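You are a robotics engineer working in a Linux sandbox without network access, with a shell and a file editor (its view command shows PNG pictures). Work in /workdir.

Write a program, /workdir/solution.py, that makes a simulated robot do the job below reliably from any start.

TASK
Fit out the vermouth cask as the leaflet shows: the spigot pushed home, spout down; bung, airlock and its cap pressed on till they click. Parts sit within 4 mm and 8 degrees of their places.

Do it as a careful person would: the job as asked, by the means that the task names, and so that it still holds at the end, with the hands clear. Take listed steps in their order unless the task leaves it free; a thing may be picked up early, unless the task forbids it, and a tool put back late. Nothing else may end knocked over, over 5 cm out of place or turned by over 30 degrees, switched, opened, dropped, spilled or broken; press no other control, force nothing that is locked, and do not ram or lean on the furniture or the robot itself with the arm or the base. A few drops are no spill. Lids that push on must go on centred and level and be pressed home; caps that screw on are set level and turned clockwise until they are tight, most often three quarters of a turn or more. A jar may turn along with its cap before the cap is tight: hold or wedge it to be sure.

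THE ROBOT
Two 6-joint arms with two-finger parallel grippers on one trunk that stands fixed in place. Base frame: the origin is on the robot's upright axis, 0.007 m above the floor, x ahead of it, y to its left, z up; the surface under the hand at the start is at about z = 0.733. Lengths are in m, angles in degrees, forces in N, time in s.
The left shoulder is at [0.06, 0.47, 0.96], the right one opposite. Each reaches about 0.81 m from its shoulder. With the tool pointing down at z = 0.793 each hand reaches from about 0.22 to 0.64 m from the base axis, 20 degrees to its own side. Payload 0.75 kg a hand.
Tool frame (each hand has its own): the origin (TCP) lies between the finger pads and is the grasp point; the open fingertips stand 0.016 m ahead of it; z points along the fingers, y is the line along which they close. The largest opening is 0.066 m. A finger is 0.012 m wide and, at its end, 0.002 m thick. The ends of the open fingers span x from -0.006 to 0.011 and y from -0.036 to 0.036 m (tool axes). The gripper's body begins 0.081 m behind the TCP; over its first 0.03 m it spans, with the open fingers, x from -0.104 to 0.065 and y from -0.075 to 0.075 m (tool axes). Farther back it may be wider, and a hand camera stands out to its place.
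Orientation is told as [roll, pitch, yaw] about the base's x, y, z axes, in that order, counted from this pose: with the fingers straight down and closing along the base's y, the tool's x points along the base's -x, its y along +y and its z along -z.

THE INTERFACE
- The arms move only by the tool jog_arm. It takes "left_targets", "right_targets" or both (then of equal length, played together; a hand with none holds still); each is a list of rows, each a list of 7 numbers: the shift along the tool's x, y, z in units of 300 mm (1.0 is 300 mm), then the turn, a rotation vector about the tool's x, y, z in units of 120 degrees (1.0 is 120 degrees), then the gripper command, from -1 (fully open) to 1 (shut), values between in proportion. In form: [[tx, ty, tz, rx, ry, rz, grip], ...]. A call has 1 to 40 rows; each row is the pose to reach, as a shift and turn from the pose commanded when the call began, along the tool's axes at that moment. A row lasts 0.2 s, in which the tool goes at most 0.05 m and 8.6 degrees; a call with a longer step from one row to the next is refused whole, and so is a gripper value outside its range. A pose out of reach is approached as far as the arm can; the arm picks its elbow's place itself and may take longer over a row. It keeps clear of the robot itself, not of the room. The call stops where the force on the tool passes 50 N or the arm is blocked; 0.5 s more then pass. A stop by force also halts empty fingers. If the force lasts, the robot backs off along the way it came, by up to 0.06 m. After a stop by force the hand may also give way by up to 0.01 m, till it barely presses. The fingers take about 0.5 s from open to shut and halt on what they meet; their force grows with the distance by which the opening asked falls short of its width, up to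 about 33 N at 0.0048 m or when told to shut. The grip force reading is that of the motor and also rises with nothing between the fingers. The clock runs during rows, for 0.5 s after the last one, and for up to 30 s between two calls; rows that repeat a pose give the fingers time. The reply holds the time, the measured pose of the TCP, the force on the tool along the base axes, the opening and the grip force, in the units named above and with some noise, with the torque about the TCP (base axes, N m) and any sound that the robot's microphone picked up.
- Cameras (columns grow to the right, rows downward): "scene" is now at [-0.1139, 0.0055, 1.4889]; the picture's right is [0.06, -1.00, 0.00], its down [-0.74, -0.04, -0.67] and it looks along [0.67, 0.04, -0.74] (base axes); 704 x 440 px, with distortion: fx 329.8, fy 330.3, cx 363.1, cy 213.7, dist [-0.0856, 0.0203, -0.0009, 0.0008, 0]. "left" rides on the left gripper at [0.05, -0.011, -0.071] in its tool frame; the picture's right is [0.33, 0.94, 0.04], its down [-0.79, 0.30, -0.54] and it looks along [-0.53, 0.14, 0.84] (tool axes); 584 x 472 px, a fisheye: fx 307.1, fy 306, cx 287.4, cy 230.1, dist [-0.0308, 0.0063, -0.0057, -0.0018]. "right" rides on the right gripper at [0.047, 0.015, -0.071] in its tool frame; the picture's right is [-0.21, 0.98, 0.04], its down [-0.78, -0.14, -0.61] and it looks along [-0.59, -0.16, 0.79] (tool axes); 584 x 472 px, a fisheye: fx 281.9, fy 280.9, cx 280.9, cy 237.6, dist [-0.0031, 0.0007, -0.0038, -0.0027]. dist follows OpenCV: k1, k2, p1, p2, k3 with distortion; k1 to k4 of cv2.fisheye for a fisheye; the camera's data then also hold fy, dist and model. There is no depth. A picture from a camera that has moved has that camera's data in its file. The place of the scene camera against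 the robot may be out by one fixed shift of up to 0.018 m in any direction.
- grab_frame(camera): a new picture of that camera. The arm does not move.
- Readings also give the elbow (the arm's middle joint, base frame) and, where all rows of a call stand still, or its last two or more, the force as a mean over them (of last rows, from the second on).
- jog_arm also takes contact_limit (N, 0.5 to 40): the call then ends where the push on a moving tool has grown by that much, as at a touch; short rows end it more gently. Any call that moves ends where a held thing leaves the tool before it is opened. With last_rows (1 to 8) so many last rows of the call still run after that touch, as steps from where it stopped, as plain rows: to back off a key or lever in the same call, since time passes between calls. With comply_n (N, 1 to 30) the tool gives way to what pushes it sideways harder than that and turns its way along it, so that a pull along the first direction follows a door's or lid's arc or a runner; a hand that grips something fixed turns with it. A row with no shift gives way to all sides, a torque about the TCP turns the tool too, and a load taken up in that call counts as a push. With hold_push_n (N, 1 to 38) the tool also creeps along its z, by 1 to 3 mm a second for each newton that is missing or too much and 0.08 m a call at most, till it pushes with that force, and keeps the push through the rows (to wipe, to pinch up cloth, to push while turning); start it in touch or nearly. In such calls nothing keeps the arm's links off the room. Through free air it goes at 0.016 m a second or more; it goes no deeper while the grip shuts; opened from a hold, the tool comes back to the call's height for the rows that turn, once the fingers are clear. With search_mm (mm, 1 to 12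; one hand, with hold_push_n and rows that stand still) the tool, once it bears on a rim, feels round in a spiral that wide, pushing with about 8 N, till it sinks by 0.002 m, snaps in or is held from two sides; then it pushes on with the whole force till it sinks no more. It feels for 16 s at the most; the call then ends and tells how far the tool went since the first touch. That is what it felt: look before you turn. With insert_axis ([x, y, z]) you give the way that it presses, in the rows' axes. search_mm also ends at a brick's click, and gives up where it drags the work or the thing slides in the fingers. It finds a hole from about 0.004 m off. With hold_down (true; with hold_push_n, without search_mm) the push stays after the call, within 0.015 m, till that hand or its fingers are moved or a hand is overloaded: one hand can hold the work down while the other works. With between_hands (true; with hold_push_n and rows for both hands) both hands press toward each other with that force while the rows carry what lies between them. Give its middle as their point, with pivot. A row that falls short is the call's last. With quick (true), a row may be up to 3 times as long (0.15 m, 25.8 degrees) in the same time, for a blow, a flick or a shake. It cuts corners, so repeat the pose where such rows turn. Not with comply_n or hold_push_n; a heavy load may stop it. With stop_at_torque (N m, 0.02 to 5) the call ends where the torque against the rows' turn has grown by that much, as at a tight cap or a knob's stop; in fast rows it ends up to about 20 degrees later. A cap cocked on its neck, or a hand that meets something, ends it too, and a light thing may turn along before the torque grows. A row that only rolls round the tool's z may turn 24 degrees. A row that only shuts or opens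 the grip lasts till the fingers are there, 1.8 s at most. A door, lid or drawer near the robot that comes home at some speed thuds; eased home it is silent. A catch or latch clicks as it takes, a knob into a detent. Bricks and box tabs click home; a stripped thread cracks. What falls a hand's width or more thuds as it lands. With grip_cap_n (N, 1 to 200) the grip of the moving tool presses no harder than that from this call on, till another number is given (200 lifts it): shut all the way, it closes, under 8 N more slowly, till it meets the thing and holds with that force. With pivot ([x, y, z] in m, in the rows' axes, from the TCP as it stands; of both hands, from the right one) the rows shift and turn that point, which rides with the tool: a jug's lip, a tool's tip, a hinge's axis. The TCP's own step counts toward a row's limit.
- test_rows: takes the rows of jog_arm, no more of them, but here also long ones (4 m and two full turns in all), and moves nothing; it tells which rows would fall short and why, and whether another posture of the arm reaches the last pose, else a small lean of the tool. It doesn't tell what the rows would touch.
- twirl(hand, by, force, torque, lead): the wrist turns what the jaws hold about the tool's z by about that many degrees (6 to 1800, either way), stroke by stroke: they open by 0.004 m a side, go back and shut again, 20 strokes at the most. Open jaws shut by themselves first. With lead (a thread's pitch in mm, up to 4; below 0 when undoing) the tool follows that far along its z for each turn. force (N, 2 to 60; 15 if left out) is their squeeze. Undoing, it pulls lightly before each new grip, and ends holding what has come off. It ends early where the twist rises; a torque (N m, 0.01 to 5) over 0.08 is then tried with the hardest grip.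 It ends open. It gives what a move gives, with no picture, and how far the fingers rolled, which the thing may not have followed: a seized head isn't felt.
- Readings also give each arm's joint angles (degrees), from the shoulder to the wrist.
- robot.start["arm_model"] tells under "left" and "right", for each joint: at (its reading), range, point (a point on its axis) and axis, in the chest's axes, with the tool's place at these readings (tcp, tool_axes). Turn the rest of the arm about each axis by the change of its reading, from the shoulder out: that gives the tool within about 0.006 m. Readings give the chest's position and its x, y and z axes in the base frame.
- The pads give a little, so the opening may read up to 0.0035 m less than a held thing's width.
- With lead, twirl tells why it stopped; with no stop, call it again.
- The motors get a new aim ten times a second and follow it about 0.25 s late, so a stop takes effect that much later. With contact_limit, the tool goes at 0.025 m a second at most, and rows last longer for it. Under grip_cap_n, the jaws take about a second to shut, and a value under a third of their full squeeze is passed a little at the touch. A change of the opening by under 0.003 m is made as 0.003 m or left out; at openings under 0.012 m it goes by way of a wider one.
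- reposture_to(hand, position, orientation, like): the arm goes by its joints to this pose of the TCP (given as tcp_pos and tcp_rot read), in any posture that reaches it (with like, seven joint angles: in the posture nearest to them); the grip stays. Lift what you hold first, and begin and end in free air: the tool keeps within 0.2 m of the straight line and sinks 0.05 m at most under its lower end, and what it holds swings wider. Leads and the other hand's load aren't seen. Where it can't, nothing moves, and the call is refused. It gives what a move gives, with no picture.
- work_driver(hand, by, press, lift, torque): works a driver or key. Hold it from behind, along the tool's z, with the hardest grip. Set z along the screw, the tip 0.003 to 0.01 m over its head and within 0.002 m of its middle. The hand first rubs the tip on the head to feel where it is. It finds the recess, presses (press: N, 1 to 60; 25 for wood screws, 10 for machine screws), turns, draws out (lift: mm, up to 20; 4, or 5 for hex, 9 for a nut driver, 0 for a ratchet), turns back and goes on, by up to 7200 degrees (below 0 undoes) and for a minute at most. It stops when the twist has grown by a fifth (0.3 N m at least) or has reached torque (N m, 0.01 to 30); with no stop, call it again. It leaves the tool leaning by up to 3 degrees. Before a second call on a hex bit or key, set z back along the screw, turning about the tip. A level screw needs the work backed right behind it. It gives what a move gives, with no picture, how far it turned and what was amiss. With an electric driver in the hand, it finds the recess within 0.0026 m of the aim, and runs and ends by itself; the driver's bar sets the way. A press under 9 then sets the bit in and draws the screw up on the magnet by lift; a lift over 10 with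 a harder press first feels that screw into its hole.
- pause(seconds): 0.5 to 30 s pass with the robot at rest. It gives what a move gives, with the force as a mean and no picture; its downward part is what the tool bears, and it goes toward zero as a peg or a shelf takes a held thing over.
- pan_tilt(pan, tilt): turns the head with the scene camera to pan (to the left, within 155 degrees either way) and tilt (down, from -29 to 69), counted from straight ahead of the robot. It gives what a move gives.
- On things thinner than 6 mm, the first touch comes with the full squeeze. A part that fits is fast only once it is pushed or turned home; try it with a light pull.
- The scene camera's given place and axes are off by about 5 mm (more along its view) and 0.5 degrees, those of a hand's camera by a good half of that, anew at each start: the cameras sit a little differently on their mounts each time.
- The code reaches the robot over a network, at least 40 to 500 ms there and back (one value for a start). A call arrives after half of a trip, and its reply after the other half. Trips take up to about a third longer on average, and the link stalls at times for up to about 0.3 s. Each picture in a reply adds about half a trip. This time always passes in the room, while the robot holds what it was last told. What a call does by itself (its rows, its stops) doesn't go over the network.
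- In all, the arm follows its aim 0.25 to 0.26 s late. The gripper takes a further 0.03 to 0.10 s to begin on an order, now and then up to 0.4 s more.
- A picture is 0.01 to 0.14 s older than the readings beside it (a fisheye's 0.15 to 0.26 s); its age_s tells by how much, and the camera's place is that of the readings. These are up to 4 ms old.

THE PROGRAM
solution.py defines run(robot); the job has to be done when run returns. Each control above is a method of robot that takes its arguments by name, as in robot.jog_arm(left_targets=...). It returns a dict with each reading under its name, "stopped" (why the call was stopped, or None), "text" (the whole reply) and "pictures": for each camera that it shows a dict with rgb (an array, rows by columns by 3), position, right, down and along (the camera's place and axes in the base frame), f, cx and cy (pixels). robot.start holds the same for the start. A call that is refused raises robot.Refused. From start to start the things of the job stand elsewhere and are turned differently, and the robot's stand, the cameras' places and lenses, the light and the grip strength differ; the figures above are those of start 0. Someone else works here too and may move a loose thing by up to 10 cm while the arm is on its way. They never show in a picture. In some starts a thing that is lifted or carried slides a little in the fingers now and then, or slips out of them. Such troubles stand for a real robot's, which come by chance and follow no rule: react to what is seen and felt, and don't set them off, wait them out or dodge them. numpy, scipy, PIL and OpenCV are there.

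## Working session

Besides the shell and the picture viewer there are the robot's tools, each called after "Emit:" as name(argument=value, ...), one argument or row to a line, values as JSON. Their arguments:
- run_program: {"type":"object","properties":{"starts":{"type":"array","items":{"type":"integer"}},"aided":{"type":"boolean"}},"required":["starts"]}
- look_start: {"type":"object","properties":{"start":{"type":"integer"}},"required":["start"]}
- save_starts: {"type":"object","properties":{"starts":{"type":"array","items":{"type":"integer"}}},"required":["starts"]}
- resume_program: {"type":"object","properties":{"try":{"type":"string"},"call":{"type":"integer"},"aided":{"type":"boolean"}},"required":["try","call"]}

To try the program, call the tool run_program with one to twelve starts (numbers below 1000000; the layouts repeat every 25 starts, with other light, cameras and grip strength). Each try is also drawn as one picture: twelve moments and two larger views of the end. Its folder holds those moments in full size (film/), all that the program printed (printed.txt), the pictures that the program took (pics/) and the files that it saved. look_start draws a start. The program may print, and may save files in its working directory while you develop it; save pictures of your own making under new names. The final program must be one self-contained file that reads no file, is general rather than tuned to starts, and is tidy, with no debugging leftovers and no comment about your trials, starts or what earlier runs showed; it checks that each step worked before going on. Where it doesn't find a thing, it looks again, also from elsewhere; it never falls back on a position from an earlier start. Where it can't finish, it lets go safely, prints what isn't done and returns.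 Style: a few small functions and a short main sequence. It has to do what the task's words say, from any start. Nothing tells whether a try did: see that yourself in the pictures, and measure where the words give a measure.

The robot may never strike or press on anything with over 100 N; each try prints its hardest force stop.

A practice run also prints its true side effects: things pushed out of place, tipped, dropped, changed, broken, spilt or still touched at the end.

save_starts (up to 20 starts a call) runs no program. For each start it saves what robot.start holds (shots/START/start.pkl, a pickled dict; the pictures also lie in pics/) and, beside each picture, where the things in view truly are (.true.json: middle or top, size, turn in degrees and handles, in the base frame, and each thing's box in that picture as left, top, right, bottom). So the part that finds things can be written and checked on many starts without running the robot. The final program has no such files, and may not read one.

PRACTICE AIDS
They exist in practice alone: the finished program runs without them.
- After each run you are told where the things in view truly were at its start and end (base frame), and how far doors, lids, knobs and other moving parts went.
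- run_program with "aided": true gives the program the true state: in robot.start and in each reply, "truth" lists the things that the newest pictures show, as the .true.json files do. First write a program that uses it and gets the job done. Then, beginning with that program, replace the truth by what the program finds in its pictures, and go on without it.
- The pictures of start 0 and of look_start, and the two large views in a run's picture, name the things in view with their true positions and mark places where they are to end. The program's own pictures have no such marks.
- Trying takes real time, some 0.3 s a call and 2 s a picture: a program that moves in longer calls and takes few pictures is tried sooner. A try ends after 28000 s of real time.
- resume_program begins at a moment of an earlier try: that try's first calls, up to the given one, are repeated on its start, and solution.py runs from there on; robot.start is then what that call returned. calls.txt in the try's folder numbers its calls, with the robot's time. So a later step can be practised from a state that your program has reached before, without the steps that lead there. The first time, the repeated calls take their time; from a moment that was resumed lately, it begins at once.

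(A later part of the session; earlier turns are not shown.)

```bash
cd /workdir; cat src/60_*.py src/70_*.py
```

```text
# ---------------------------------------------------------------------------- planning

FINGER_BALLS = np.concatenate([np.linspace(tip, base, 9) for tip, base in [
    ((-.5, 1, 15.5, 1), (-17, 10, -33, 7)), ((6, 1, 15.5, 1), (21, 10, -33, 7)), ((2.5, 1, 15.5, 1), (2, 17, -35, 13))]]
    + [box((-9, 14), [16], (-45, -62), [15])])
HAND_BALLS = np.r_[FINGER_BALLS, FINGER_BALLS * [1, -1, 1, 1], box((-10, 8), range(-57, 58, 19), [-86], [22]),
                   box((-85, -58, -30), (-8, 8), [-112], [23]), box([0], [0], (-130, -165, -200), [40])]
JAW_TRAVEL = np.outer(np.sign(HAND_BALLS[:, 1]) * (HAND_BALLS[:, 2] > -70), Y / 2)
FOREARM_BALLS = box([0], [0], range(0, 300, 45), [45])
AZIMUTHS, PITCHES = np.arange(0, 360, 15) * DEG, np.arange(-130, 131, 10) * DEG
BACK_OFF, LIFT, PLAY = 45, 35, 16
PINCH = np.array([2.7, 0, 10.5])


def hand_balls(widths):
    return HAND_BALLS[:, :3] + np.multiply.outer(np.minimum(widths, OPEN), JAW_TRAVEL)


def clearance(arm, joints, widths, things, load=np.zeros((0, 3))):
    """For each posture, the least gap between the things and the hand, its camera, its load or the forearm."""
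    frames = chain(arm.base, joints)
    centres = np.concatenate([apply(frames[5], hand_balls(widths)), apply(frames[5], [apply(arm.mount, -7 * Z), *load]),
                              apply(frames[2], FOREARM_BALLS[:, :3])], -2)
    radii = np.r_[HAND_BALLS[:, 3], 16, np.zeros(len(load)), FOREARM_BALLS[:, 3]]
    return np.min([(thing.distance(centres, 70) - radii).min(-1) for thing in things], axis=0)


def rate(arm, tools, widths, things):
    """Cost and postures of short runs of tool poses (stations x runs), with the jaws' widths."""
    options = arm.postures(np.array(tools))
    margins = np.minimum(options - JOINT_RANGE[0], JOINT_RANGE[1] - options)
    strain = np.exp(-np.abs(margins) / (8 * DEG)).sum(3) + 2 * np.exp(-(options[..., 4] / (14 * DEG)) ** 2)
    swing = np.abs(np.diff(options, axis=1)).max((1, 3), initial=0)
    costs = np.where((margins > 0).all((1, 3)) & (swing < 1), strain.max(1) + swing ** 2, np.inf)
    postures = np.where((costs[0] <= costs[1])[:, None], *np.nan_to_num(options))
    costs = costs.min(0)
    for joints, width in zip(postures, np.broadcast_to(widths, postures.shape[:2])):
        fine = np.isfinite(costs)
        if fine.any():
            gaps = clearance(arm, joints[fine], width[fine], things)
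            costs[fine] += np.where(gaps > .5, 3 / (np.abs(gaps) + .5), np.inf)
    return costs, postures


def route(arm, goal, things):
    """A clear way through joint space: straight if it can be, else bowed as little as needed."""
    start, share = arm.joints, np.linspace(0, 1, int(np.abs(goal - arm.joints).max() / (5 * DEG)) + 5)[:, None]
    load = apply(arm.grasp, arm.load.shape.corners[::3] * arm.load.scale) if arm.load else []
    ends = clearance(arm, np.array([start, goal]), arm.width, things, load)
    for size in np.linspace(0, 1, 200) ** .5 * 30 * DEG:
        bow = size * DICE.normal([0, -1, -.5, 0, 0, 0], [.5, .6, 1, 1, 1, 1])
        path = start + (goal - start) * (1 - np.cos(np.pi * share)) / 2 + bow * np.sin(np.pi * share)
        dense = ndimage.zoom(path, (2.5, 1), order=1, mode='nearest')
        places = arm.tool_at(dense)[:, :3, 3]
        needed = np.minimum(18, (ends - 3 + .1 * norm(places[:, None] - places[[0, -1]], axis=2)).min(1))
        inside = (path > JOINT_RANGE[0] - 3 * DEG).all() and (path < JOINT_RANGE[1] + 3 * DEG).all()
        if inside and (clearance(arm, dense, arm.width, things, load) > needed).all():
            return path[1:]
    raise Setback(f'no clear way for the {arm.side} arm')


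def grasps(thing):
    """Tool poses in a part's frame that pinch it across its axis, their widths, and which of them can be."""
    part = PARTS[thing.name]
    azimuths, holds, pitches = map(np.array, zip(*product(AZIMUTHS[::6 if thing.shape.turns == 2 else 1], part.holds, PITCHES)))
    heights, widths = holds.T * thing.scale
    pinches = pose(np.outer(heights, Z)) @ spin(Z, azimuths) @ spin(Y, pitches) @ FINGERS_DOWN
    tools, pads = pinches @ pose(-PINCH), pinches @ pose(np.outer(widths, Y / 2))
    gaps = (thing.distance(apply(thing.pose @ tools, hand_balls(widths))) - HAND_BALLS[:, 3]).min(1)
    return tools, widths, (gaps > -.5) & (thing.distance((thing.pose @ pads)[:, :3, 3]) < 1.5)


@dataclass
class Stop:
    """Ways for one arm to hold a part at one place; indexing picks one of them."""
    arm: Arm
    place: np.ndarray
    cost: np.ndarray
    tool: np.ndarray        # in the part's frame
    width: np.ndarray
    backed_off: np.ndarray  # the posture with the open hand clear of the part
    lifted: np.ndarray      # the posture with the part clear of the place

    def __getitem__(self, index):
        return Stop(self.arm, self.place, *(ways[index] for ways in list(vars(self).values())[2:]))


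def rate_stop(arm, thing, family, places, things, pressed=False):
    """Rate the grasps on a part that is taken or left at the first of the places, and moved by the others."""
    tools, widths, possible = family
    held = np.array(places)[:, None] @ tools
    tilt = np.arccos(np.clip(-held[..., 2, 2].max(0), -1, 1))
    fine, postures = possible & (tilt < 95 * DEG), np.zeros((len(places) + 2, len(tools), 6))
    costs = np.where(fine, tilt ** 2 + np.maximum(0, -held[0, :, 2, 0]), np.inf)
    jaws = [widths[fine] + PLAY] * 2 + [widths[fine]] * len(places)
    extra, postures[:, fine] = rate(arm, [held[0, fine] @ pose(-BACK_OFF * Z), held[0, fine], *held[:, fine]], jaws, things)
    costs[fine] += extra + pressed * np.exp((60 - postures[1, fine, 2] / DEG) / 20)
    count = len(tools) // min(thing.shape.turns, len(AZIMUTHS))
    best = costs.reshape(-1, count).argmin(0) * count + np.arange(count)
    return Stop(arm, places[0], costs, tools, widths, postures[0], postures[-1])[best]


def plan_carry(scene, thing):
    """Start and end of the first leg on the easiest way to the seat, and whether that leg gets there.

    A part that is not round may go in askew, to be turned afterwards."""
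    part, things, family, seat = PARTS[thing.name], scene.around(thing), grasps(thing), scene.seat(thing)
    nodes, tolls = [], []

    def add(place, way, toll, pressed=False):
        nodes.append([rate_stop(arm, thing, family, [place, pose(way) @ place], things, pressed) for arm in scene.arms])
        tolls.append(toll)

    add(thing.pose, LIFT * Z, 0)
    rolls = [0] if thing.shape.turns == ROUND else np.arange(-90, 91, 15) * DEG
    for roll in rolls:
        add(seat @ spin(Z, roll), (part.depth + 15) * seat[:3, 2], 2 * bool(roll) + 2 * abs(roll), part.snaps)
    waiting = sorted(stances(thing), key=lambda stance: round(abs(stance[2, 2] - part.stands)))
    while True:
        costs = np.array([np.r_[left.cost, right.cost] for left, right in nodes])
        legs = np.array([(costs + row).min(1) + tolls for row in costs])
        totals, previous = sparse.csgraph.dijkstra(legs, indices=0, return_predecessors=True)
        goal = end = 1 + totals[1:1 + len(rolls)].argmin()
        if totals[goal] < (14 if len(nodes) == 1 + len(rolls) else np.inf):
            break
        if not waiting:
            raise Setback(f'no hand can take the {thing.name} to its seat')
        stance = waiting.pop(0)
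        yaws = [0] if thing.shape.turns == ROUND and abs(stance[2, 2]) > .99 else AZIMUTHS[::4]
        for spot, yaw in product(scene.free_spots(thing), yaws):
            add(pose(spot, yaw * Z) @ stance, LIFT * Z, 4)
    while previous[end]:
        end = previous[end]
    side, grasp = divmod((costs[0] + costs[end]).argmin(), costs.shape[1] // 2)
    return nodes[0][side][grasp], nodes[end][side][grasp], end == goal


def plan_correction(scene, thing):
    """A grasp on a part that is in its seat but not home, and the pose to which it can be brought."""
    things, family = scene.around(thing), grasps(thing)
    way = glide(thing.pose, nearest_alike(scene.seat(thing), thing), 40)
    for count in range(len(way), 0, -1):
        places = [thing.pose, *way[:count]]
        stops = [rate_stop(arm, thing, family, places, things, PARTS[thing.name].snaps) for arm in scene.arms]
        costs = np.array([stop.cost + rate_stop(stop.arm, thing, family, places[::-1], things).cost for stop in stops])
        if costs.min() < (25 if count > 1 else np.inf):
            side, grasp = np.unravel_index(costs.argmin(), costs.shape)
            return stops[side][grasp], places[-1]
    raise Setback(f'no hand can set the {thing.name} right')


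# --------------------------------------------------------------------------- the scene

VIEWPOINTS = np.array([  # for the left hand: place, lean about x and y, and yaw; the right hand mirrors them
    (240, 300, 1060, 0, 15, -20), (220, 60, 1030, 0, 0, 0), (250, 120, 1050, -20, 15, 70), (420, 120, 1080, -10, 0, 50),
    (520, 260, 1080, 0, 0, -75), (500, 420, 1080, 15, -15, -150), (360, 500, 1080, -15, -25, -100),
    (280, 500, 1070, 25, 15, -10)])
PARKED = (260, 420, 1070, 0, 0, 0)
SOUGHT = {'block': (BLOCK, 'wood'), 'rest': (REST, 'dark'), **{name: (part.shape, part.colour) for name, part in PARTS.items()}}
SEEN = .27


class Scene:
    """The arms, where everything is, and which parts are fitted."""

    def __init__(self, robot):
        self.arms = [Arm(robot, 'left'), Arm(robot, 'right')]
        self.things, self.fitted, self.snapped, self.table_top = {}, [], [], None

    def around(self, thing=None):
        return [PLATFORM] + [other for other in self.things.values() or [UNSEEN] if other is not thing]

    def seat(self, thing):
        part = PARTS[thing.name]
        return self.things[part.host].pose @ pose(part.seat[:3, 3] * (thing.scale - 1)) @ part.seat

    def misfit(self, thing):
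        """How far a part is from home: sideways, outward, in tilt and in roll."""
        off = twist(inv(nearest_alike(self.seat(thing), thing)) @ thing.pose)
        return np.array([norm(off[:2]), off[2], norm(off[3:5]), abs(off[5])])

    def in_seat(self, thing):
        return (np.abs(self.misfit(thing)) < [6, PARTS[thing.name].depth * thing.scale - 2, 15 * DEG, np.inf]).all()

    def is_home(self, thing):
        """A part that was fitted well is left alone while it keeps within somewhat wider limits."""
        limits = (3.3, 3, 6 * DEG, 5.5 * DEG) if thing in self.fitted else (2.6, 2, 4 * DEG, 3 * DEG)
        return thing in self.snapped if PARTS[thing.name].snaps else (np.abs(self.misfit(thing)) < limits).all()

    def undone(self):
        return [name for name in PARTS if name not in self.things or not self.is_home(self.things[name])]

    def free_spots(self, thing):
        """Roomy places on the table, spread over the area where things stood."""
        spots = PLAN[::5, ::5].reshape(-1, 3) + self.things['table'].pose[:3, 3]
        spots = spots[(spots[:, :2] @ self.table_top[:, :2].T + self.table_top[:, 2]).max(1) < -thing.shape.radius]
        room = np.min([other.distance(spots + height * Z, 100) for other in self.around(thing) if other.name != 'table'
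                       for height in (5, 50)], axis=0)
        while room.max() > thing.shape.radius + 10:
            yield spots[room.argmax()]
            room[norm(spots - spots[room.argmax()], axis=1) < 70] = 0

    def hover(self, arm, viewpoint):
        x, y, z, roll, pitch, yaw = viewpoint * np.tile([1, arm.sign], 3)
        tool = pose((x, y, z), (roll * DEG, pitch * DEG, 0)) @ spin(Z, yaw * DEG) @ FINGERS_DOWN
        if norm((tool - arm.tool)[:3, 3]) > 20:
            for posture in arm.postures(pose(np.outer(range(0, 100, 20), Z)) @ tool)[0]:
                if posture[2] > JOINT_RANGE[0, 2] and clearance(arm, posture[None], OPEN, self.around())[0] > 15:
                    return arm.follow(route(arm, posture, self.around()))

    def travel(self, arm, posture):
        self.hover(self.arms[arm is self.arms[0]], PARKED)
        arm.follow(route(arm, posture, self.around(arm.load)))

    def survey(self, scatter):
        """Pictures from all over the table; with scatter, from fresh places."""
        views = []
        for arm, other in (self.arms, self.arms[::-1]):
            self.hover(other, PARKED)
            for viewpoint in VIEWPOINTS:
                self.hover(arm, viewpoint + scatter * DICE.uniform(-1, 1, 6) * [15, 30, 0, 5, 5, 15])
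                if arm.grip < OPEN:
                    arm.set_grip(OPEN)
                views.append(arm.look())
        return views

    def take_stock(self, scatter=True):
        """Look over the table and find everything that is not fitted yet."""
        views = self.survey(scatter)
        if self.things:
            self.move_cask(find_cask(views).pose)
            self.watch_cask(views)
        else:
            self.get_bearings(views)
        cask = self.things['cask']
        known = [PLATFORM, cask, self.things['leaflet'], *self.fitted]
        chart = Chart(views, cask.pose[2, 3], known)
        for name, (shape, colour) in SOUGHT.items():
            thing = self.things.get(name) or Thing(name, shape, np.eye(4), cask.scale)
            if thing not in known:
                met, thing.pose = search(thing, best_views(thing, views, known), known, (2, 2, 1, 1, 1, 6))
                if met < 1.5 * SEEN or name not in self.things:
                    met, thing.pose = find(thing, colour, chart, views, known)
                if met < SEEN:
                    raise Setback(f'the {name} was not found')
                chart.erase(thing)
                known.append(thing)
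                self.things[name] = thing
        if self.table_top is None:
            corners = np.concatenate([thing.place(thing.shape.corners) for thing in known[1:]])
            self.table_top = ConvexHull(corners[corners[:, 2] < cask.pose[2, 3] + 20, :2]).equations

    def get_bearings(self, views):
        """Calibrate the arms, and find the cask, the table under it and the leaflet."""
        calibrate(self.arms, views, np.geomspace(.08, .006, 10))
        spots = calibrate(self.arms, views, np.geomspace(.01, .003, 6))
        cask = find_cask(views)
        leaflet = find_leaflet(spots, views, cask)
        calibrate(self.arms, views, np.geomspace(.006, .003, 4), [cask, leaflet])
        self.things = {'cask': cask, 'leaflet': leaflet, 'table': Thing('table', TABLE, pose(cask.pose[2, 3] * Z))}

    def move_cask(self, place):
        cask = self.things['cask']
        riders = [thing for thing in self.things.values() if thing.name in PARTS and PARTS[thing.name].host in self.things
                  and self.in_seat(thing)]
        for thing in (*riders, cask):
            thing.pose = place @ inv(cask.pose) @ thing.pose

    def watch_cask(self, views):
        met, place = search(self.things['cask'], views, self.around(), (3, 3, 1, .2, .2, 1), tries=6)
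        if met < .45:
            raise Setback('the cask is not where it was')
        self.move_cask(place)

    def watch(self, view, thing):
        """Bring the pose of a part up to date, in the hand, in its seat or on the table."""
        sight, pinch = ([view], self.around()), view.tool @ pose(PINCH)
        if thing is view.arm.load:
            met, place = unless_clearly(search(thing, *sight, (.7, .7, .7, 1, 1, 1), pinch, 3),
                                        search(thing, *sight, (4, .7, 4, 1, 8, 1), pinch, 16))
        elif self.in_seat(thing):
            met, place = search(thing, *sight, (1, 1, 2, 1.5, 1.5, 15), thing.pose, 16)
            off = twist(inv(self.seat(thing)) @ place)
            sunk = replace(thing, pose=self.seat(thing) @ nudge(off * [1, 1, 0, 0, 0, 1]))
            met, place = unless_clearly(search(sunk, *sight, (1, 1, .3, .7, .7, 3), sunk.pose, 4), (met, place))
        else:
            met, place = search_lying(thing, *sight, self.things['table'].pose[2, 3], (6, 6, 1, 1.5, 1.5, 8))
        if met < SEEN:
            raise Setback(f'the {thing.name} is not where it should be')
        thing.pose = place
        if thing is view.arm.load:
            view.arm.grasp = inv(view.arm.tool) @ place
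```

```bash
cd /workdir; cat src/80_*.py; cat dev/tail.py; cat dev/build.sh; cat dev/x.py; cat dev/mock.py; cat dev/l.sh; cat dev/w.py; cat dev/ed.py
```

```text
# ----------------------------------------------------------------------------- handling

def take(scene, thing, stop):
    """Look at a part from close by, and pinch it."""
    arm = stop.arm
    arm.set_grip(stop.width + PLAY)
    scene.travel(arm, stop.backed_off)
    scene.watch(arm.look(), thing)
    arm.line(thing.pose @ stop.tool @ pose(-25 * Z))
    arm.settle(thing.pose @ stop.tool)
    arm.set_grip(0)
    if not -5 < arm.width - stop.width < 4:
        arm.set_grip(stop.width + PLAY)
        raise Setback(f'the {arm.side} hand missed the {thing.name}')
    arm.load, arm.grasp = thing, inv(arm.tool) @ thing.pose


def let_go(arm):
    arm.load = None
    arm.set_grip(arm.width + 4.5)
    arm.set_grip(arm.width + PLAY - 3)
    arm.line(arm.tool @ pose(-BACK_OFF * Z), 8)


def hold_at(arm, place):
    """The tool pose that brings the arm's load to a place."""
    return nearest_alike(place, arm.load) @ inv(arm.grasp)


def set_down(scene, thing, stop):
    arm = stop.arm
    scene.travel(arm, stop.lifted)
    scene.watch(arm.look(), thing)
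    arm.settle(hold_at(arm, pose(5 * Z) @ stop.place))
    arm.line(hold_at(arm, pose(-1 * Z) @ stop.place), 2)
    let_go(arm)
    scene.watch(arm.look(), thing)


def inspect(scene, arm, thing):
    view = arm.look()
    scene.watch_cask([view])
    for name in TAP if thing.name in TAP else [thing.name]:
        if name == thing.name or scene.in_seat(scene.things[name]):
            scene.watch(view, scene.things[name])


def insert(scene, thing, stop):
    """Line a held part up with its seat by sight, ease it in and take it home."""
    arm, mouth, roll = stop.arm, PARTS[thing.name].depth * thing.scale, inv(scene.seat(thing)) @ stop.place
    scene.travel(arm, stop.lifted)
    inspect(scene, arm, thing)
    for _ in range(4):
        arm.settle(hold_at(arm, scene.seat(thing) @ roll @ pose((mouth + 7) * Z)))
        inspect(scene, arm, thing)
        arm.settle(hold_at(arm, scene.seat(thing) @ roll @ pose((mouth + 3) * Z)), .7)
        arm.line(hold_at(arm, scene.seat(thing) @ roll @ pose(max(mouth - 7, 1) * Z)), 2)
        inspect(scene, arm, thing)
        if scene.in_seat(thing):
            return push_home(scene, arm, scene.seat(thing) @ roll)
    raise Setback(f'the {thing.name} does not go in')


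def push_home(scene, arm, place):
    """Slide the load to its place, press it on till it clicks if it is of that kind, and check it."""
    thing, heard = arm.load, arm.snaps_heard
    if PARTS[thing.name].snaps:
        arm.line(hold_at(arm, place), 3)
        for force in range(6, 45, 6):
            if arm.snaps_heard > heard or scene.misfit(thing)[1] < -5:
                break
            arm.push(-force * place[:3, 2], arm.grasp[:3, 3])
        arm.push(0 * Z)
    else:
        arm.line(hold_at(arm, place @ pose(place[2, 2] * Z)), 3)
        arm.settle(hold_at(arm, place @ pose(place[2, 2] * Z)))
    let_go(arm)
    inspect(scene, arm, thing)
    if arm.snaps_heard > heard and scene.in_seat(thing):
        scene.snapped.append(thing)
        thing.pose = scene.seat(thing)


def carry(scene, thing):
    """Take a loose part to its seat, or to a place on the way; if that fails, put it back."""
    start, end, arrives = plan_carry(scene, thing)
    arm = start.arm
    take(scene, thing, start)
    try:
        arm.line(pose(LIFT * Z) @ arm.tool)
        (insert if arrives else set_down)(scene, thing, end)
    except Setback:
        if arm.load and arm.width > start.width / 2 and not scene.in_seat(thing):
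            arm.reset_aim()
            set_down(scene, thing, start)
        raise


def correct(scene, thing):
    stop, place = plan_correction(scene, thing)
    take(scene, thing, stop)
    scene.watch(stop.arm.look(), thing)
    push_home(scene, stop.arm, place)


def assemble(scene):
    """Work on the first part that is not home, until all are."""
    for _ in range(24):
        if not scene.undone():
            return
        thing = scene.things[scene.undone()[0]]
        (correct if scene.in_seat(thing) else carry)(scene, thing)
        if scene.is_home(thing):
            scene.fitted.append(thing)


def free_hands(scene):
    for arm in scene.arms:
        arm.reset_aim()
        if arm.load or clearance(arm, arm.joints[None], arm.width, scene.around())[0] < 10:
            let_go(arm)


def run(robot):
    scene = Scene(robot)
    for attempt in range(5):
        try:
            free_hands(scene)
            scene.take_stock(scatter=attempt > 0)
            assemble(scene)
            break
        except (Setback, robot.Refused) as reason:
            print('Setback:', reason)
    for arm in scene.arms:
        scene.hover(arm, PARKED)


# ---- dev recorder
import pickle as _pk, time as _tm, traceback as _tb, os as _os
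np.set_printoptions(precision=1,suppress=True,linewidth=220)
_LOG=open('log.txt','w',1);_ST={'n':0,'pic':0,'t':0,'ims':[],'rec':[],'sum':[]};_D=np.repeat([1,DEG],3)
def _log(*a): print('[%d %.0fs]'%(_ST['n'],_ST['t']),*a,file=_LOG)
class _Rec:
    def __init__(s,r): s.r=r;s.start=r.start;s.Refused=r.Refused
    def __getattr__(s,k):
        def f(**kw):
            _ST['n']+=1
            try: r=getattr(s.r,k)(**kw)
            except s.Refused as e: _log('REFUSED',k,e);raise
            _ST['t']=r.get('t',_ST['t']);ex=[l for l in r['text'].split('\n') if not l.startswith(('left','right','chest','head','t:','stops so far'))]
            if k=='grab_frame':
                _ST['pic']+=1
                for p in r['pictures'].values(): p['no']=_ST['pic'];p['truth']=r.get('truth')
            else:
                _ST['reply']=r
                if ex: _log('   TEXT',k,ex)
            return r
        return f
def _crop(view,t,screens,label,n=240):
    c=t.middle;half=t.shape.radius*1.35;z=unit(c-view.eye);x=unit(np.cross(z,Z+1e-3*X));y=np.cross(z,x);g=np.linspace(-half,half,n)
    im=cv2.remap(view.picture['rgb'],view.project(c+g[None,:,None]*x+g[:,None,None]*y).astype(np.float32),None,cv2.INTER_LINEAR)[...,::-1]
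    im=(255*(im/255.)**.75).astype(np.uint8).copy();P,_=t.outline(view.eye);P=P[view.sees(P,[s for s in screens if s.name!=t.name])]
    r=P-view.eye;r=r[r@z>0];r=r/(r@z)[:,None]*norm(c-view.eye)
    for u,v in (np.c_[r@x,r@y]+half)/(2*half)*(n-1):
        if 0<=u<n-1 and 0<=v<n-1: im[int(v):int(v)+2,int(u):int(u)+2]=(0,255,0)
    cv2.putText(im,label,(2,14),0,.45,(0,0,0),3);cv2.putText(im,label,(2,14),0,.45,(255,255,255),1)
    _os.makedirs('w',exist_ok=True);cv2.imwrite('w/%03d_%s.jpg'%(len(_ST['rec'])-1,t.name),im)
def _snap(S): return dict(things={k:(t.pose.copy(),t.scale) for k,t in S.things.items()},fitted=[t.name for t in S.fitted],snapped=[t.name for t in S.snapped],top=S.table_top,call=_ST['n'],
    arms=[{k:(v.copy() if isinstance(v,np.ndarray) else v.name if isinstance(v,Thing) else v) for k,v in vars(a).items() if k!='robot'} for a in S.arms])
def _vw(v): return dict(side=v.arm.side,reading=v.reading,width=v.width,pic={k:x for k,x in v.picture.items() if k!='rgb'})
def _keep(S,kind,views,name=None):
    _ST['rec'].append(None)
    with open('rec.pkl','ab') as f: _pk.dump(dict(_snap(S),kind=kind,name=name,views=[_vw(v) for v in views]),f)
def _wrap(owner,name):
    def deco(g):
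        f=owner[name] if isinstance(owner,dict) else getattr(owner,name)
        w=lambda *a,**k:g(f,*a,**k)
        owner.__setitem__(name,w) if isinstance(owner,dict) else setattr(owner,name,w)
    return deco
@_wrap(globals(),'search')
def _(f,*a,**k): m=f(*a,**k);_ST.setdefault('mets',[]).append(round(float(m[0]),2));return m
@_wrap(Scene,'watch')
def _(f,S,view,t,*a,**k):
    _keep(S,'watch',[view],t.name);P=t.pose.copy();_ST['mets']=[];mode='hand' if t is view.arm.load else 'seat' if S.in_seat(t) else 'table';ax=view.tool@pose(PINCH) if mode=='hand' else P
    try: return f(S,view,t,*a,**k)
    finally:
        _log('  watch#%d'%(len(_ST['rec'])-1),t.name,mode,_ST['mets'],twist(inv(ax)@t.pose@inv(P)@ax)/_D,*(['misfit',twist(inv(nearest_alike(S.seat(t),t))@t.pose)/_D] if S.misfit(t)[0]<15 else []))
        _crop(view,t,S.around(),'%d %s %s'%(len(_ST['rec'])-1,mode,_ST['mets']))
@_wrap(Scene,'watch_cask')
def _(f,S,views):
    c=S.things['cask'];P=c.pose.copy();_ST['mets']=[]
    try: return f(S,views)
    finally: _log('  cask',_ST['mets'],twist(inv(P)@c.pose)/_D)
@_wrap(Scene,'survey')
def _(f,S,*a,**k): V=f(S,*a,**k);_keep(S,'survey',V);_log('survey#%d'%(len(_ST['rec'])-1));return V
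@_wrap(Scene,'take_stock')
def _(f,S,*a,**k):
    _ST['S']=S;old={n:t.middle for n,t in S.things.items()};f(S,*a,**k);_keep(S,'stock',[])
    _log('STOCK#%d'%(len(_ST['rec'])-1),*['%s %s z%.2f;'%(n,t.middle.round(),t.pose[2,2]) for n,t in S.things.items() if n not in old or norm(old[n]-t.middle)>3],'missing',[n for n in SOUGHT if n not in S.things])
def _stop(s): T=s.place@s.tool;return '%s cost %.1f tilt %.0f h %.0f w %.1f at %s q %s'%(s.arm.side,s.cost,np.arccos(-T[2,2]*.99999)/DEG,apply(s.tool,PINCH)[2],s.width,s.place[:3,3].round(),(s.lifted/DEG).round())
for _n in('take','insert','set_down'):
    @_wrap(globals(),_n)
    def _(f,S,t,s,*a,n=_n):
        _keep(S,n,[],t.name);_log(n.upper()+'#%d'%(len(_ST['rec'])-1),t.name,_stop(s));_ST['sum'].append({'take':t.name[:3]+s.arm.side[0].upper(),'insert':'>','set_down':'_'}[n]);r=f(S,t,s,*a)
        if n=='take': _log('  width %.1f'%s.arm.width)
        return r
def _force(a): r=_ST['reply'];return np.array(r.get(a.side+'_mean force',r[a.side+'_ft_force']))
@_wrap(Arm,'push')
def _(f,a,force,*k):
    f(a,force,*k);S=_ST['S'];t=a.load;_log('  push %.0f'%norm(force),'F',_force(a),*([twist(inv(nearest_alike(S.seat(t),t))@t.pose)/_D] if t else []),'w %.1f'%a.width)
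@_wrap(Arm,'play')
def _(f,a,aims):
    r=dict(side=a.side,aim0=a.aim.copy(),q0=a.reading.copy(),aims=np.array(aims),off=a.offset.copy(),heading=a.heading.copy(),goal=getattr(a,'goal',None),load=a.load and a.load.name,by=[x.name for x in _tb.extract_stack()[-14:-1] if x.name not in('_','<lambda>')])
    try: f(a,aims)
    finally:
        with open('plays.pkl','ab') as g: _pk.dump(dict(r,q=a.reading.copy(),F=_force(a),call=_ST['n']),g)
@_wrap(Arm,'settle')
def _(f,a,tool,*k):
    n=_ST['n'];f(a,tool,*k);_log('  settle',_ST['n']-n,twist(inv(tool)@a.tool)/_D,'F',_force(a))
def _sb(s,*a): Exception.__init__(s,*a);_log('SETBACK',*a,[x.name for x in _tb.extract_stack()[-12:-1] if x.name not in('_','<lambda>')]);_ST['sum'].append('!')
Setback.__init__=_sb
@_wrap(globals(),'run')
def _(f,robot):
    t0=_tm.time()
    try: f(_Rec(robot))
    except Exception: _log(_tb.format_exc());print(_tb.format_exc()[-600:])
    S=_ST.get('S');_keep(S,'end',[]);_log('END',' '.join(_ST['sum']),'fitted',len(S.fitted));print(' '.join(_ST['sum']),'| fitted',len(S.fitted),'| real %.0f cpu %.0f'%(_tm.time()-t0,_tm.process_time()))
#!/bin/bash
# build.sh [dev]
cd /workdir; cat src/*.py > solution.py
[ "$1" = dev ] && cat dev/tail.py $2 >> solution.py
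python3 -m py_compile solution.py && wc -l solution.py; rm -rf __pycache__
# dev helpers on top of src/*.py
import os;os.environ["OPENBLAS_NUM_THREADS"]="1"
import glob,pickle,sys,os,time
for _f in sorted(glob.glob('/workdir/src/*.py')): exec(compile(open(_f).read(),_f,'exec'))
np.set_printoptions(precision=1,suppress=True,linewidth=200)
LAY=pickle.load(open('/workdir/dev/layouts.pkl','rb'))
def lay_k(n):
    T=LAY[n%25]['truth'];return sum(T['vermouth cask']['size'])*1e3/(278+144+196)
def lay_cask(t,k):
    return pose([t['centre'][0]*1e3,t['centre'][1]*1e3,t['foot_top_z'][0]*1e3],(t['yaw']+90)*DEG*Z)@pose(46*k*X)
def lay_arms(robot,n):
    A=[Arm(robot,s) for s in('left','right')];L=LAY[n%25]
    for a,x in zip(A,(L['x'][:12],L['x'][36:48])):
        a.errors=np.array([np.zeros(6),x[:6],np.r_[x[6:9]*1e3,x[9:]]])
    return A
def extra(r): return [l for l in r['text'].split('\n') if not l.startswith(('left','right','chest','head','t:'))]

from plot import grid,panel
def old_views(d,calibrated=True):
    V=pickle.load(open('/workdir/'+d+'/V.pkl','rb'));A={};out=[]
    for v in V:
        s=v['side']
        if s not in A:
            a=A[s]=Arm.__new__(Arm);a.side=s;a.sign=1 if s=='left' else -1;a.shoulder=np.array([60,470*a.sign,960.]);x=(v['x'][:12] if s=='left' else v['x'][36:48])*calibrated
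            a.errors=np.array([np.zeros(6),x[:6],np.r_[x[6:9]*1e3,x[9:]]]);a.stated_mount=v['M'].copy();a.stated_mount[:3,3]*=1e3;a.held=None;a.grip=66
        a=A[s];a.reading=v['q'];a.width=v['w']*1e3;w=View(a,v['pic']);w.tag=v['tag'];w.truth={t['name']:t for t in v['truth'] or []};w.other=v.get('other');out.append(w)
    return out
def crop(view,c,half,n=300,things=(),screens=(),gamma=.75,dots=True):
    z=unit(c-view.eye);x=unit(np.cross(z,Z+1e-3*X));y=np.cross(z,x);g=np.linspace(-half,half,n)
    im=cv2.remap(view.picture['rgb'],view.project(c+g[None,:,None]*x+g[:,None,None]*y).astype(np.float32),None,cv2.INTER_CUBIC)[...,::-1]
    im=(255*(im/255.)**gamma).astype(np.uint8).copy()
    for t in things:
        P,_=t.outline(view.eye)
        if t.name!='finger': P=P[view.sees(P,[s for s in screens if s.name!=t.name])]
        r=P-view.eye;r=r[r@z>0];r=r/(r@z)[:,None]*norm(c-view.eye)
        for u,v in (np.c_[r@x,r@y]+half)/(2*half)*(n-1):
            if 0<=u<n-1 and 0<=v<n-1: im[int(v):int(v)+2,int(u):int(u)+2]=(0,255,0)
    return im
NAMES={'vermouth cask':'cask','wooden spigot':'spigot','spigot handle':'handle','copper drip cup':'cup','airlock float':'float','bored bung':'bung','airlock body':'airlock','airlock cap':'cap','fittings block':'block','tap rest':'rest','leaflet':'leaflet'}
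def shape_of(n): return globals()[n.upper()]
def lay_world(n):
    E,k,P=pickle.load(open('/workdir/dev/truths.pkl','rb'))[n%25];T={m:Thing(m,shape_of(m),p,k) for m,p in P.items() if m!='leaflet'}
    a,b,c=np.array(LAY[n%25]['truth']['leaflet']['size'])*1e3
    T['leaflet']=Thing('leaflet',Shape(np.r_[box((-a/2,a/2),(-b/2,b/2),(0,8)),box((-a/2,a/2),(b/2-45,b/2),[c])]),P['leaflet'])
    T['table']=Thing('table',Shape(box((0,1e3),(-1e3,1e3),(-50,0))),pose(T['cask'].pose[2,3]*Z));T['platform']=PLATFORM
    return E,T
def lay_views(n):
    V=old_views(LAY[n]['dir']);E,T=lay_world(n);V[0].arm.errors,V[8].arm.errors=E
    for v in V:v.locate()
    return V,T
def cal_err(V,E,z=745):
    """per arm: rms/max shift (mm) of table points between the present calibration and E, after a common rigid fit"""
    P=np.stack(np.meshgrid(np.arange(200,660,50.),np.arange(-400,500,50.),[z]),-1).reshape(-1,3);A=[];B=[];S=[]
    for v in V:
        C=v.camera_for(E[v.arm.side=='right']);p=P[v.sees(P)&(norm(P-v.eye,axis=1)<550)];r=apply(inv(C),p)@v.camera[:3,:3].T;d=v.eye+r-p;u=unit(r);M=np.eye(3)-u[:,:,None]*u[:,None]
        A.append(M@np.concatenate([np.tile(np.eye(3),(len(p),1,1)),skew(p)],2));B.append(M@d[...,None]);S+=[v.arm.side]*len(p)
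    A=np.concatenate(A).reshape(-1,6);B=np.concatenate(B).ravel();e=norm((B-A@np.linalg.lstsq(A,B)[0]).reshape(-1,3),axis=1);S=np.array(S)
    return np.array([[np.sqrt((e[S==s]**2).mean()),e[S==s].max()] for s in('left','right')]).ravel()
def lay_scene(n):
    st=pickle.load(open('/workdir/dev/stage2.pkl','rb'));s3=pickle.load(open('/workdir/dev/stage3.pkl','rb'));V=old_views(LAY[n]['dir'],False)[:16];S=Scene.__new__(Scene);S.arms=[V[0].arm,V[8].arm]
    V[0].arm.errors,V[8].arm.errors=s3[n][0]
    for v in V:v.locate();v.arm.load=None
    S.things={k:Thing(k,shape_of(k),*p) for k,p in s3[n][1].items()};S.table_top=s3[n][2];S.fitted=[];S.snapped=[];return S,V
class Run:
    """replay of a recorded run: Run('026_200').at(k) -> scene, views, record"""
    def __init__(s,name):
        s.d=glob.glob('/workdir/runs/'+name.replace('_start','_').replace('_','_start'))[0];s.rec=[];s.name=s.d.split('/')[-1].replace('start','')
        with open(s.d+'/rec.pkl','rb') as f:
            while f.peek(1): s.rec.append(pickle.load(f))
        s.pics=sorted([p for p in glob.glob(s.d+'/pics/*.png') if '/000_' not in p],key=lambda p:int(p.split('/')[-1].split('_')[0]))
    def at(s,k):
        r=s.rec[k];S=Scene.__new__(Scene);S.things={n:Thing(n,shape_of(n),p.copy(),c) for n,(p,c) in r['things'].items()};S.arms=[]
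        S.fitted=[S.things[n] for n in r['fitted']];S.snapped=[S.things[n] for n in r['snapped']];S.table_top=r['top'];V=[]
        for d in r['arms']:
            a=Arm.__new__(Arm);vars(a).update({k:v.copy() if isinstance(v,np.ndarray) else v for k,v in d.items()});a.load=S.things.get(a.load);S.arms.append(a)
        for v in r['views']:
            a=S.arms[v['side']=='right'];keep=a.reading,a.width;a.reading,a.width=v['reading'],v['width']
            V.append(View(a,dict(v['pic'],rgb=cv2.imread(s.pics[v['pic']['no']-1])[...,::-1].copy())));a.reading,a.width=keep
            V[-1].truth={NAMES.get(t['name']):t for t in v['pic']['truth'] or []}
        return S,V,r
D6=np.repeat([1,DEG],3)
# kinematic dry run of the skills on the stored layouts
from x import *
import x,traceback
from multiprocessing import Pool
def job(n):
    S,V=lay_scene(n);log=[];cur={}
    def follow(a,path):
        path=np.array(path);things=[t for t in S.around(a.load) if t is not cur['t']]
        g=clearance(a,path,a.width,things).min()
        if g<0: log.append('GAP%.0f'%g)
        if (path<JOINT_RANGE[0]-4*DEG).any() or (path>JOINT_RANGE[1]+4*DEG).any(): log.append('RANGE')
        if np.abs(np.diff(np.r_[[a.joints],path],axis=0)).max()>25*DEG: log.append('JUMP')
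        a.reading=path[-1]-a.offset
        if a.load: a.load.pose=a.tool@a.grasp
    def set_grip(a,w):
        a.grip=min(w,OPEN);a.width=a.grip if w else cur['w']
    Arm.follow=follow;Arm.set_grip=set_grip;Arm.look=lambda a:None;Scene.watch=lambda *a,**k:0;Scene.watch_cask=lambda *a:0
    def push(a,f,p=0): a.snaps_heard+=norm(f)>5
    Arm.push=push
    def take_(scene,thing,stop):
        cur['w']=stop.width;T=thing.pose@stop.tool;log.append('%s%.0f/%.0f'%(stop.arm.side[0].upper(),stop.cost,np.arccos(-T[2,2]*.99999)/DEG));take0(scene,thing,stop)
    def wrap(f,c):
        def g(scene,thing,stop):
            T=stop.place@stop.tool;log.append('%s%.0f/%.0f'%(c,stop.cost,np.arccos(-T[2,2]*.99999)/DEG)+('e%.0f'%(stop.lifted[2]/DEG) if c=='>' and PARTS[thing.name].snaps else ''));f(scene,thing,stop)
        return g
    x.take=take_;x.insert=wrap(insert0,'>');x.set_down=wrap(down0,'_')
    for a in S.arms: a.snaps_heard=0;a.grip=OPEN
    out='%2d'%n;t0=time.time()
    for name in PARTS:
        t=cur['t']=S.things[name];log.clear()
        try:
            for _ in range(7):
                if S.is_home(t): break
                (correct if S.in_seat(t) else carry)(S,t)
        except Setback as e:
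            log.append('FAIL '+str(e))
            for a in S.arms: a.load=None;a.reading=a.postures(pose((300,400*a.sign,1070))@FINGERS_DOWN)[0]
        t.pose=S.seat(t);S.fitted.append(t);out+=' | %s %s'%(name[:3],' '.join(log))
    print(out,'%.0fs'%(time.time()-t0),flush=True)
take0,insert0,down0=take,insert,set_down
if __name__=='__main__': Pool(2).map(job,[int(a) for a in sys.argv[1:]] or sorted(LAY),1)
#!/bin/bash
# l.sh run from_call to_call [grep -v pattern]
f=$(ls /workdir/runs/${1/_/_start}/log.txt)
awk -v a=$2 -v b=$3 '/^\[/{n=substr($1,2)+0; if(n>=a&&n<=b){$2="";$1=n;print}}' $f | grep -v "${4:-zzzz}" | sed 's/  */ /g; s/\[ /[/g; s/ \]/]/g; s/-0\. /0 /g; s/\([0-9]\)\.\([] ]\)/\1\2/g; s/\([[ -]\)0\./\1./g' | cut -c1-${W:-170}
# w.py run first last [cols]: montage of watch crops
import sys,glob,cv2
from plot import grid
d=glob.glob('/workdir/runs/'+sys.argv[1].replace('_','_start'))[0];a,b=map(int,sys.argv[2:4])
grid([cv2.imread(f) for f in sorted(glob.glob(d+'/w/*.jpg')) if a<=int(f.split('/')[-1][:3])<=b and (len(sys.argv)<5 or sys.argv[4] in f)],6)
def sub(f,a,b):
    import glob
    f=glob.glob('/workdir/src/%s*'%f)[0] if len(f)<4 else f
    s=open(f).read();assert s.count(a)==1,(f,a,s.count(a));open(f,'w').write(s.replace(a,b))
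```

View /workdir/start0/pics/000_scene.png

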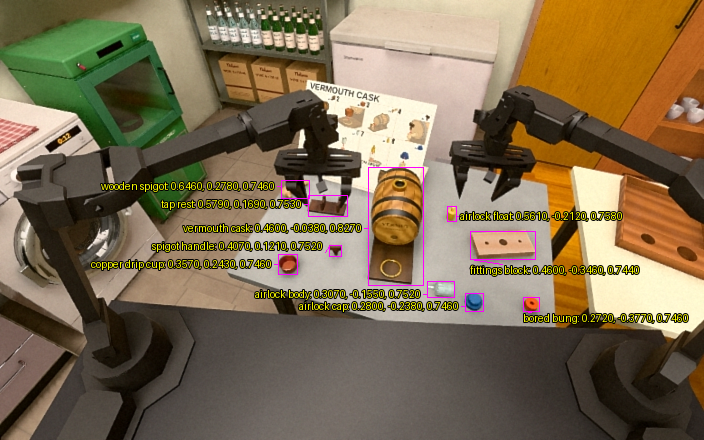

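```bash
cd /workdir; ls runs | tail -12; ls runs/027_start208 runs/027_start208/film; W=200 dev/l.sh 027_208 0 1000 'settle\|cask' | head -120
```

```text
023_start113
024_start114
025_start114
026_start200
026_start201
026_start203
026_start208
027_start200
027_start203
027_start208
027_start212
028_start200
runs/027_start208:
calls.txt
film
film.png
log.txt
pics
plays.pkl
printed.txt
rec.pkl
solution.py
w

runs/027_start208/film:
00_0s.png
01_31s.png
02_67s.png
03_125s.png
04_159s.png
05_199s.png
06_261s.png
07_322s.png
08_403s.png
09_499s.png
10_651s.png
11_786s.png
44 survey#0
44 TAKE#2 cup left cost .8 tilt 10 h 19 w 54.7 at [324 413 735] q [-12 14 129 0 47 0]
48 watch#3 cup table [.91, .9] [-.6 -.9 1.3 0 0 -.2]
54 width 53.3
55 INSERT#4 cup left cost 1.2 tilt 10 h 19 w 54.7 at [294 207 748] q [-55 19 121 16 40 84]
58 watch#5 cup hand [.69, .73] [.1 .9 -.2 -.5 -.5 -.4] misfit [-.9 -1.7 20.7 0 .7 -.3]
60 watch#6 cup hand [.78, .79] [.2 -.1 .5 .2 .3 0] misfit [0 -.5 13.3 .1 -.3 -.1]
68 watch#7 cup hand [.79, .8] [-.2 -.2 0 .1 .1 0] misfit [1.2 .4 2.4 .3 -.1 .1]
79 watch#8 cup seat [.84, .72] [1 .9 -2 .2 -.1 -.1] misfit [2 .8 .3 .4 -.2 0]
79 TAKE#9 spigot left cost 1.2 tilt 9 h 62 w 20.4 at [559 468 750] q [6 29 102 -8 42 43]
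83 watch#10 spigot table [.77, .76] [.3 .1 .6 0 .2 -0]
91 width 18.9
92 INSERT#11 spigot left cost 1.6 tilt 46 h 62 w 20.4 at [381 205 822] q [-66 36 96 27 87 -72]
95 watch#12 spigot hand [.77, .77] [-.1 -.7 -.1 -.6 .3 -.2] misfit [1 -2.7 41.6 .3 -.2 44.6]
99 watch#13 spigot hand [.78, .78] [.1 .1 0 -.2 .1 .1] misfit [-.2 1.2 33.6 -.1 0 44.8]
107 watch#14 spigot hand [.78, .78] [-.4 -.2 0 -.1 0 0] misfit [.3 .6 22.3 -.2 -.1 44.9]
113 watch#15 spigot seat [.82, .8] [-.3 .5 -.1 -.1 -1.6 -1.6] misfit [-.9 .4 .2 .5 -1.5 43.2]
113 TAKE#16 spigot left cost 2.3 tilt 31 h 54 w 20.4 at [382 207 823] q [-67 34 103 46 78 -79]
116 watch#17 spigot seat [.78, .75] [-.4 .4 -.1 -.4 .3 .7] misfit [-1.4 .4 .1 0 -1.5 43.9]
120 width 18.9
121 watch#18 spigot hand [.76, .77] [-.3 0 -.4 -.6 -.2 .7] misfit [-.8 .1 .1 -.3 -1.6 43]
128 watch#19 spigot seat [.78, .37] [.4 -.3 .8 0 -2.4 -.2] misfit [-.3 -.4 1.1 -.1 -2.2 -.4]
128 TAKE#20 handle left cost 1.1 tilt 10 h 32 w 8.8 at [291 -93 737] q [-68 56 46 2 68 -9]
131 watch#21 handle table [.81, .8] [.1 1.6 -.1 0 0 .2]
139 width 8.5
140 INSERT#22 handle left cost 1.7 tilt 10 h 32 w 8.8 at [292 208 817] q [-46 2 122 -7 47 49]
142 watch#23 spigot seat [.75, .63] [0 .2 -.2 -.6 .1 -.3] misfit [-.3 -.2 .9 -.7 -2.2 -.7]
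142 watch#24 handle hand [.52, .68] [-1.3 0 1.2 -.1 -.4 .1] misfit [.3 -.9 32 -.8 -.5 .2]
145 watch#25 spigot seat [.78, .63] [0 0 0 -.1 0 .2] misfit [-.3 -.2 1 -.8 -2.1 -.5]
145 watch#26 handle hand [.7, .71] [.1 0 0 0 0 .1] misfit [-.1 .6 24.9 .5 -.2 .1]
152 watch#27 spigot seat [.77, .59] [-.1 .1 -.2 0 0 .5] misfit [-.4 -.1 .8 -.8 -2.1 0]
152 watch#28 handle hand [.68, .69] [.1 .2 0 .1 0 .1] misfit [.5 -1.1 13.3 .3 -.1 -.2]
163 watch#29 spigot seat [.73, .65] [-.4 .1 -.4 .2 1.1 .1] misfit [-.8 0 .4 -.6 -1.1 .1]
163 watch#30 handle seat [.82, .62] [-1.2 -.4 -5 .6 .8 -1.4] misfit [0 -1.6 -4.8 .5 -.4 -1.5]
163 TAKE#31 handle left cost 3.6 tilt 21 h 32 w 8.8 at [293 206 813] q [-56 20 105 13 71 29]
166 watch#32 handle seat [.7, .68] [-.4 1.5 4.8 -.6 .2 .9] misfit [-.4 -.2 0 0 -.2 -.6]
172 width 8.5
173 watch#33 handle hand [.57, .64] [.3 -1.5 .8 1.1 -.1 -.2] misfit [-2.4 .3 -.7 -.2 .8 -0]
184 watch#34 spigot seat [.8, .78] [-.6 0 -.3 .6 .7 .5] misfit [-1.4 -.1 .1 0 -.4 .7]
184 watch#35 handle seat [.65, .67] [1.3 -.2 0 -.5 .4 -.2] misfit [-.1 -.2 0 -.1 -.1 -.8]
184 TAKE#36 bung right cost .6 tilt 0 h 24 w 36.5 at [433 -204 736] q [36 33 93 0 54 -117]
190 watch#37 bung table [.8, .8] [-.5 .1 .7 0 0 -.2]
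198 width 32.9
199 SET_DOWN#38 bung right cost .6 tilt 0 h 24 w 36.5 at [310 -25 737] q [61 42 76 0 62 109]
203 watch#39 bung hand [.59, .64] [-.2 -.1 .3 -.1 .2 0]
212 watch#40 bung table [.82, .81] [-1.9 -.9 0 -.2 .2 .3]
212 TAKE#41 bung left cost .7 tilt 10 h 24 w 36.5 at [309 -26 737] q [-60 45 69 -9 59 -128]
218 watch#42 bung table [.77, .76] [-.8 .4 -.2 0 0 -.5]
226 width 32.9
227 INSERT#43 bung left cost 1.5 tilt 10 h 24 w 36.5 at [454 205 936] q [-37 17 80 6 75 143]
231 watch#44 bung hand [.54, .63] [-.2 -.2 .2 0 .2 0] misfit [.5 -1.9 30.1 -.1 0 .4]
234 watch#45 bung hand [.62, .64] [.2 .1 .1 -.3 .8 .3] misfit [-1 -.6 18.8 -.4 .8 -.4]
240 watch#46 bung hand [.63, .63] [-.1 -.1 -.1 0 .1 -0] misfit [-.5 -.4 3.1 -.1 .1 0]
242 TEXT jog_arm ['heard: snap']
242 push 6 F [8.9 -6.9 19.7] [-.6 -.6 .5 -.2 .2 -0] w 35.3
243 push 0 F [-7.9 4.8 5.6] [-.5 -.5 .5 -.2 .2 -0] w 35.3
247 watch#47 bung seat [.71, .68] [.8 .2 -.5 .2 -.1 -.1] misfit [.3 -.4 0 0 .1 -.1]
247 TAKE#48 airlock right cost 3.7 tilt 45 h 56 w 40.7 at [617 55 757] q [47 61 52 147 -29 13]
253 watch#49 airlock table [.62, .62] [-.4 .3 -1 -.1 -.4 -0]
259 width 39.3
260 SET_DOWN#50 airlock right cost 1.6 tilt 41 h 56 w 40.7 at [361 -150 757] q [68 50 72 -33 84 -34]
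264 watch#51 airlock hand [.59, .72] [1.4 .5 -.5 .1 1.4 -.3]
271 watch#52 airlock table [.66, .62] [-.9 .1 .2 -.2 -.1 .6]
271 TAKE#53 airlock left cost 1.8 tilt 31 h 56 w 40.7 at [361 -151 757] q [-66 49 68 13 34 -10]
277 watch#54 airlock table [.69, .69] [-.5 .1 -.3 0 .3 0]
285 width 39.0
286 INSERT#55 airlock left cost 1.7 tilt 60 h 56 w 40.7 at [454 204 945] q [-19 -2 116 -73 37 -87]
289 watch#56 airlock hand [.75, .76] [.1 -.1 0 .1 .4 .2] misfit [1.9 -1.6 32.5 -.5 -.3 -0]
291 watch#57 airlock hand [.77, .76] [.1 .1 .2 0 .1 -0] misfit [.7 -.6 24.4 -.2 -.1 .2]
296 watch#58 airlock hand [.78, .78] [-.4 0 -.2 0 0 0] misfit [.6 -.2 12 -.2 -.1 -.1]
298 push 6 F [3.8 0 12.4] [.5 -.4 1.9 -.2 -.1 .1] w 38.9
299 push 12 F [5.4 .1 19.9] [.4 -.8 1.6 -.5 -.1 .3] w 38.9
300 TEXT jog_arm ['heard: snap']
300 push 18 F [5.5 .6 25.1] [.7 -.2 .5 -.3 0 -.4] w 38.9
301 push 0 F [-10.3 3.7 5.6] [.3 -.2 .7 -.4 .1 .4] w 38.9
305 watch#59 airlock seat [.68, .67] [.2 .2 -.6 .2 -.1 -0] misfit [.5 0 0 -.2 0 .4]
305 TAKE#60 float left cost .7 tilt 10 h 53 w 9.7 at [372 71 737] q [-54 46 63 5 80 29]
309 watch#61 float table [.65, .65] [-.8 .1 .7 0 0 .1]
313 width 8.3
314 INSERT#62 float left cost 2.3 tilt 10 h 53 w 9.7 at [454 204 973] q [-31 19 59 -7 95 -136]
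317 watch#63 float hand [.68, .73] [.7 0 .2 .3 .4 0] misfit [-1.8 -.5 57.1 -.4 .4 0]
323 watch#64 float hand [.68, .74] [.3 0 .2 -.1 -.3 -0] misfit [.4 .2 50.6 .3 -.3 -.1]
331 watch#65 float hand [.55, .63] [0 .1 0 0 -.2 0] misfit [.1 -.9 36.6 -.1 -.1 -.1]
342 watch#66 float seat [.38, .33] [0 1.3 -2.9 .4 -.1 -.7] misfit [-.6 1.2 .3 0 0 .4]
342 TAKE#67 cap right cost .6 tilt 0 h 24 w 33.9 at [368 -211 736] q [41 25 108 0 48 -90]
348 watch#68 cap table [.85, .82] [.4 .5 .8 0 0 -.3]
351 width 30.2
352 SET_DOWN#69 cap right cost .6 tilt 0 h 24 w 33.9 at [310 -55 737] q [59 37 85 0 58 107]
356 watch#70 cap hand [.35, .57] [-1.7 0 3.7 -1.2 -1 -0]
364 watch#71 cap table [.77, .74] [1 -2.5 2.1 -.3 0 .4]
364 TAKE#72 cap left cost .8 tilt 20 h 24 w 33.9 at [310 -53 737] q [-60 44 74 -15 46 -138]
370 watch#73 cap table [.83, .83] [-.3 .4 0 0 0 .4]
378 width 30.2
379 INSERT#74 cap left cost 1.4 tilt 20 h 24 w 33.9 at [454 205 1008] q [-40 11 78 13 76 140]
383 watch#75 cap hand [.43, .76] [1.3 -1.1 1.3 -.5 -.1 -.2] misfit [-.8 1.4 22.3 .6 -.5 -.1]
390 watch#76 cap hand [.78, .79] [0 -.1 -.1 0 0 0] misfit [.6 -.2 14.6 0 -.1 -0]
395 watch#77 cap hand [.71, .84] [0 0 -.2 .2 -3.6 .3] misfit [.5 -.5 3.5 -2.5 -1.7 -.2]
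397 push 6 F [14.5 -11.8 11.7] [-.2 -.9 2.6 .5 .2 .1] w 32.9
398 push 12 F [16.7 -13.5 15.5] [-.1 -1.4 2.4 .5 .2 .1] w 32.9
399 TEXT jog_arm ['heard: snap']
399 push 18 F [16.9 -12.5 16] [.2 -1.7 2 .5 .2 0] w 32.9
400 push 0 F [2 -.3 -5.4] [.4 -1.4 2 .6 .2 0] w 32.9
404 watch#78 cap seat [.9, .76] [-.4 .9 0 -.1 .1 -.4] misfit [0 -.5 2 .5 .2 -.4]
406 END cupL > spiL > spiL hanL > hanL bunR _ bunL > airR _ airL > floL > capR _ capL > fitted 7
```

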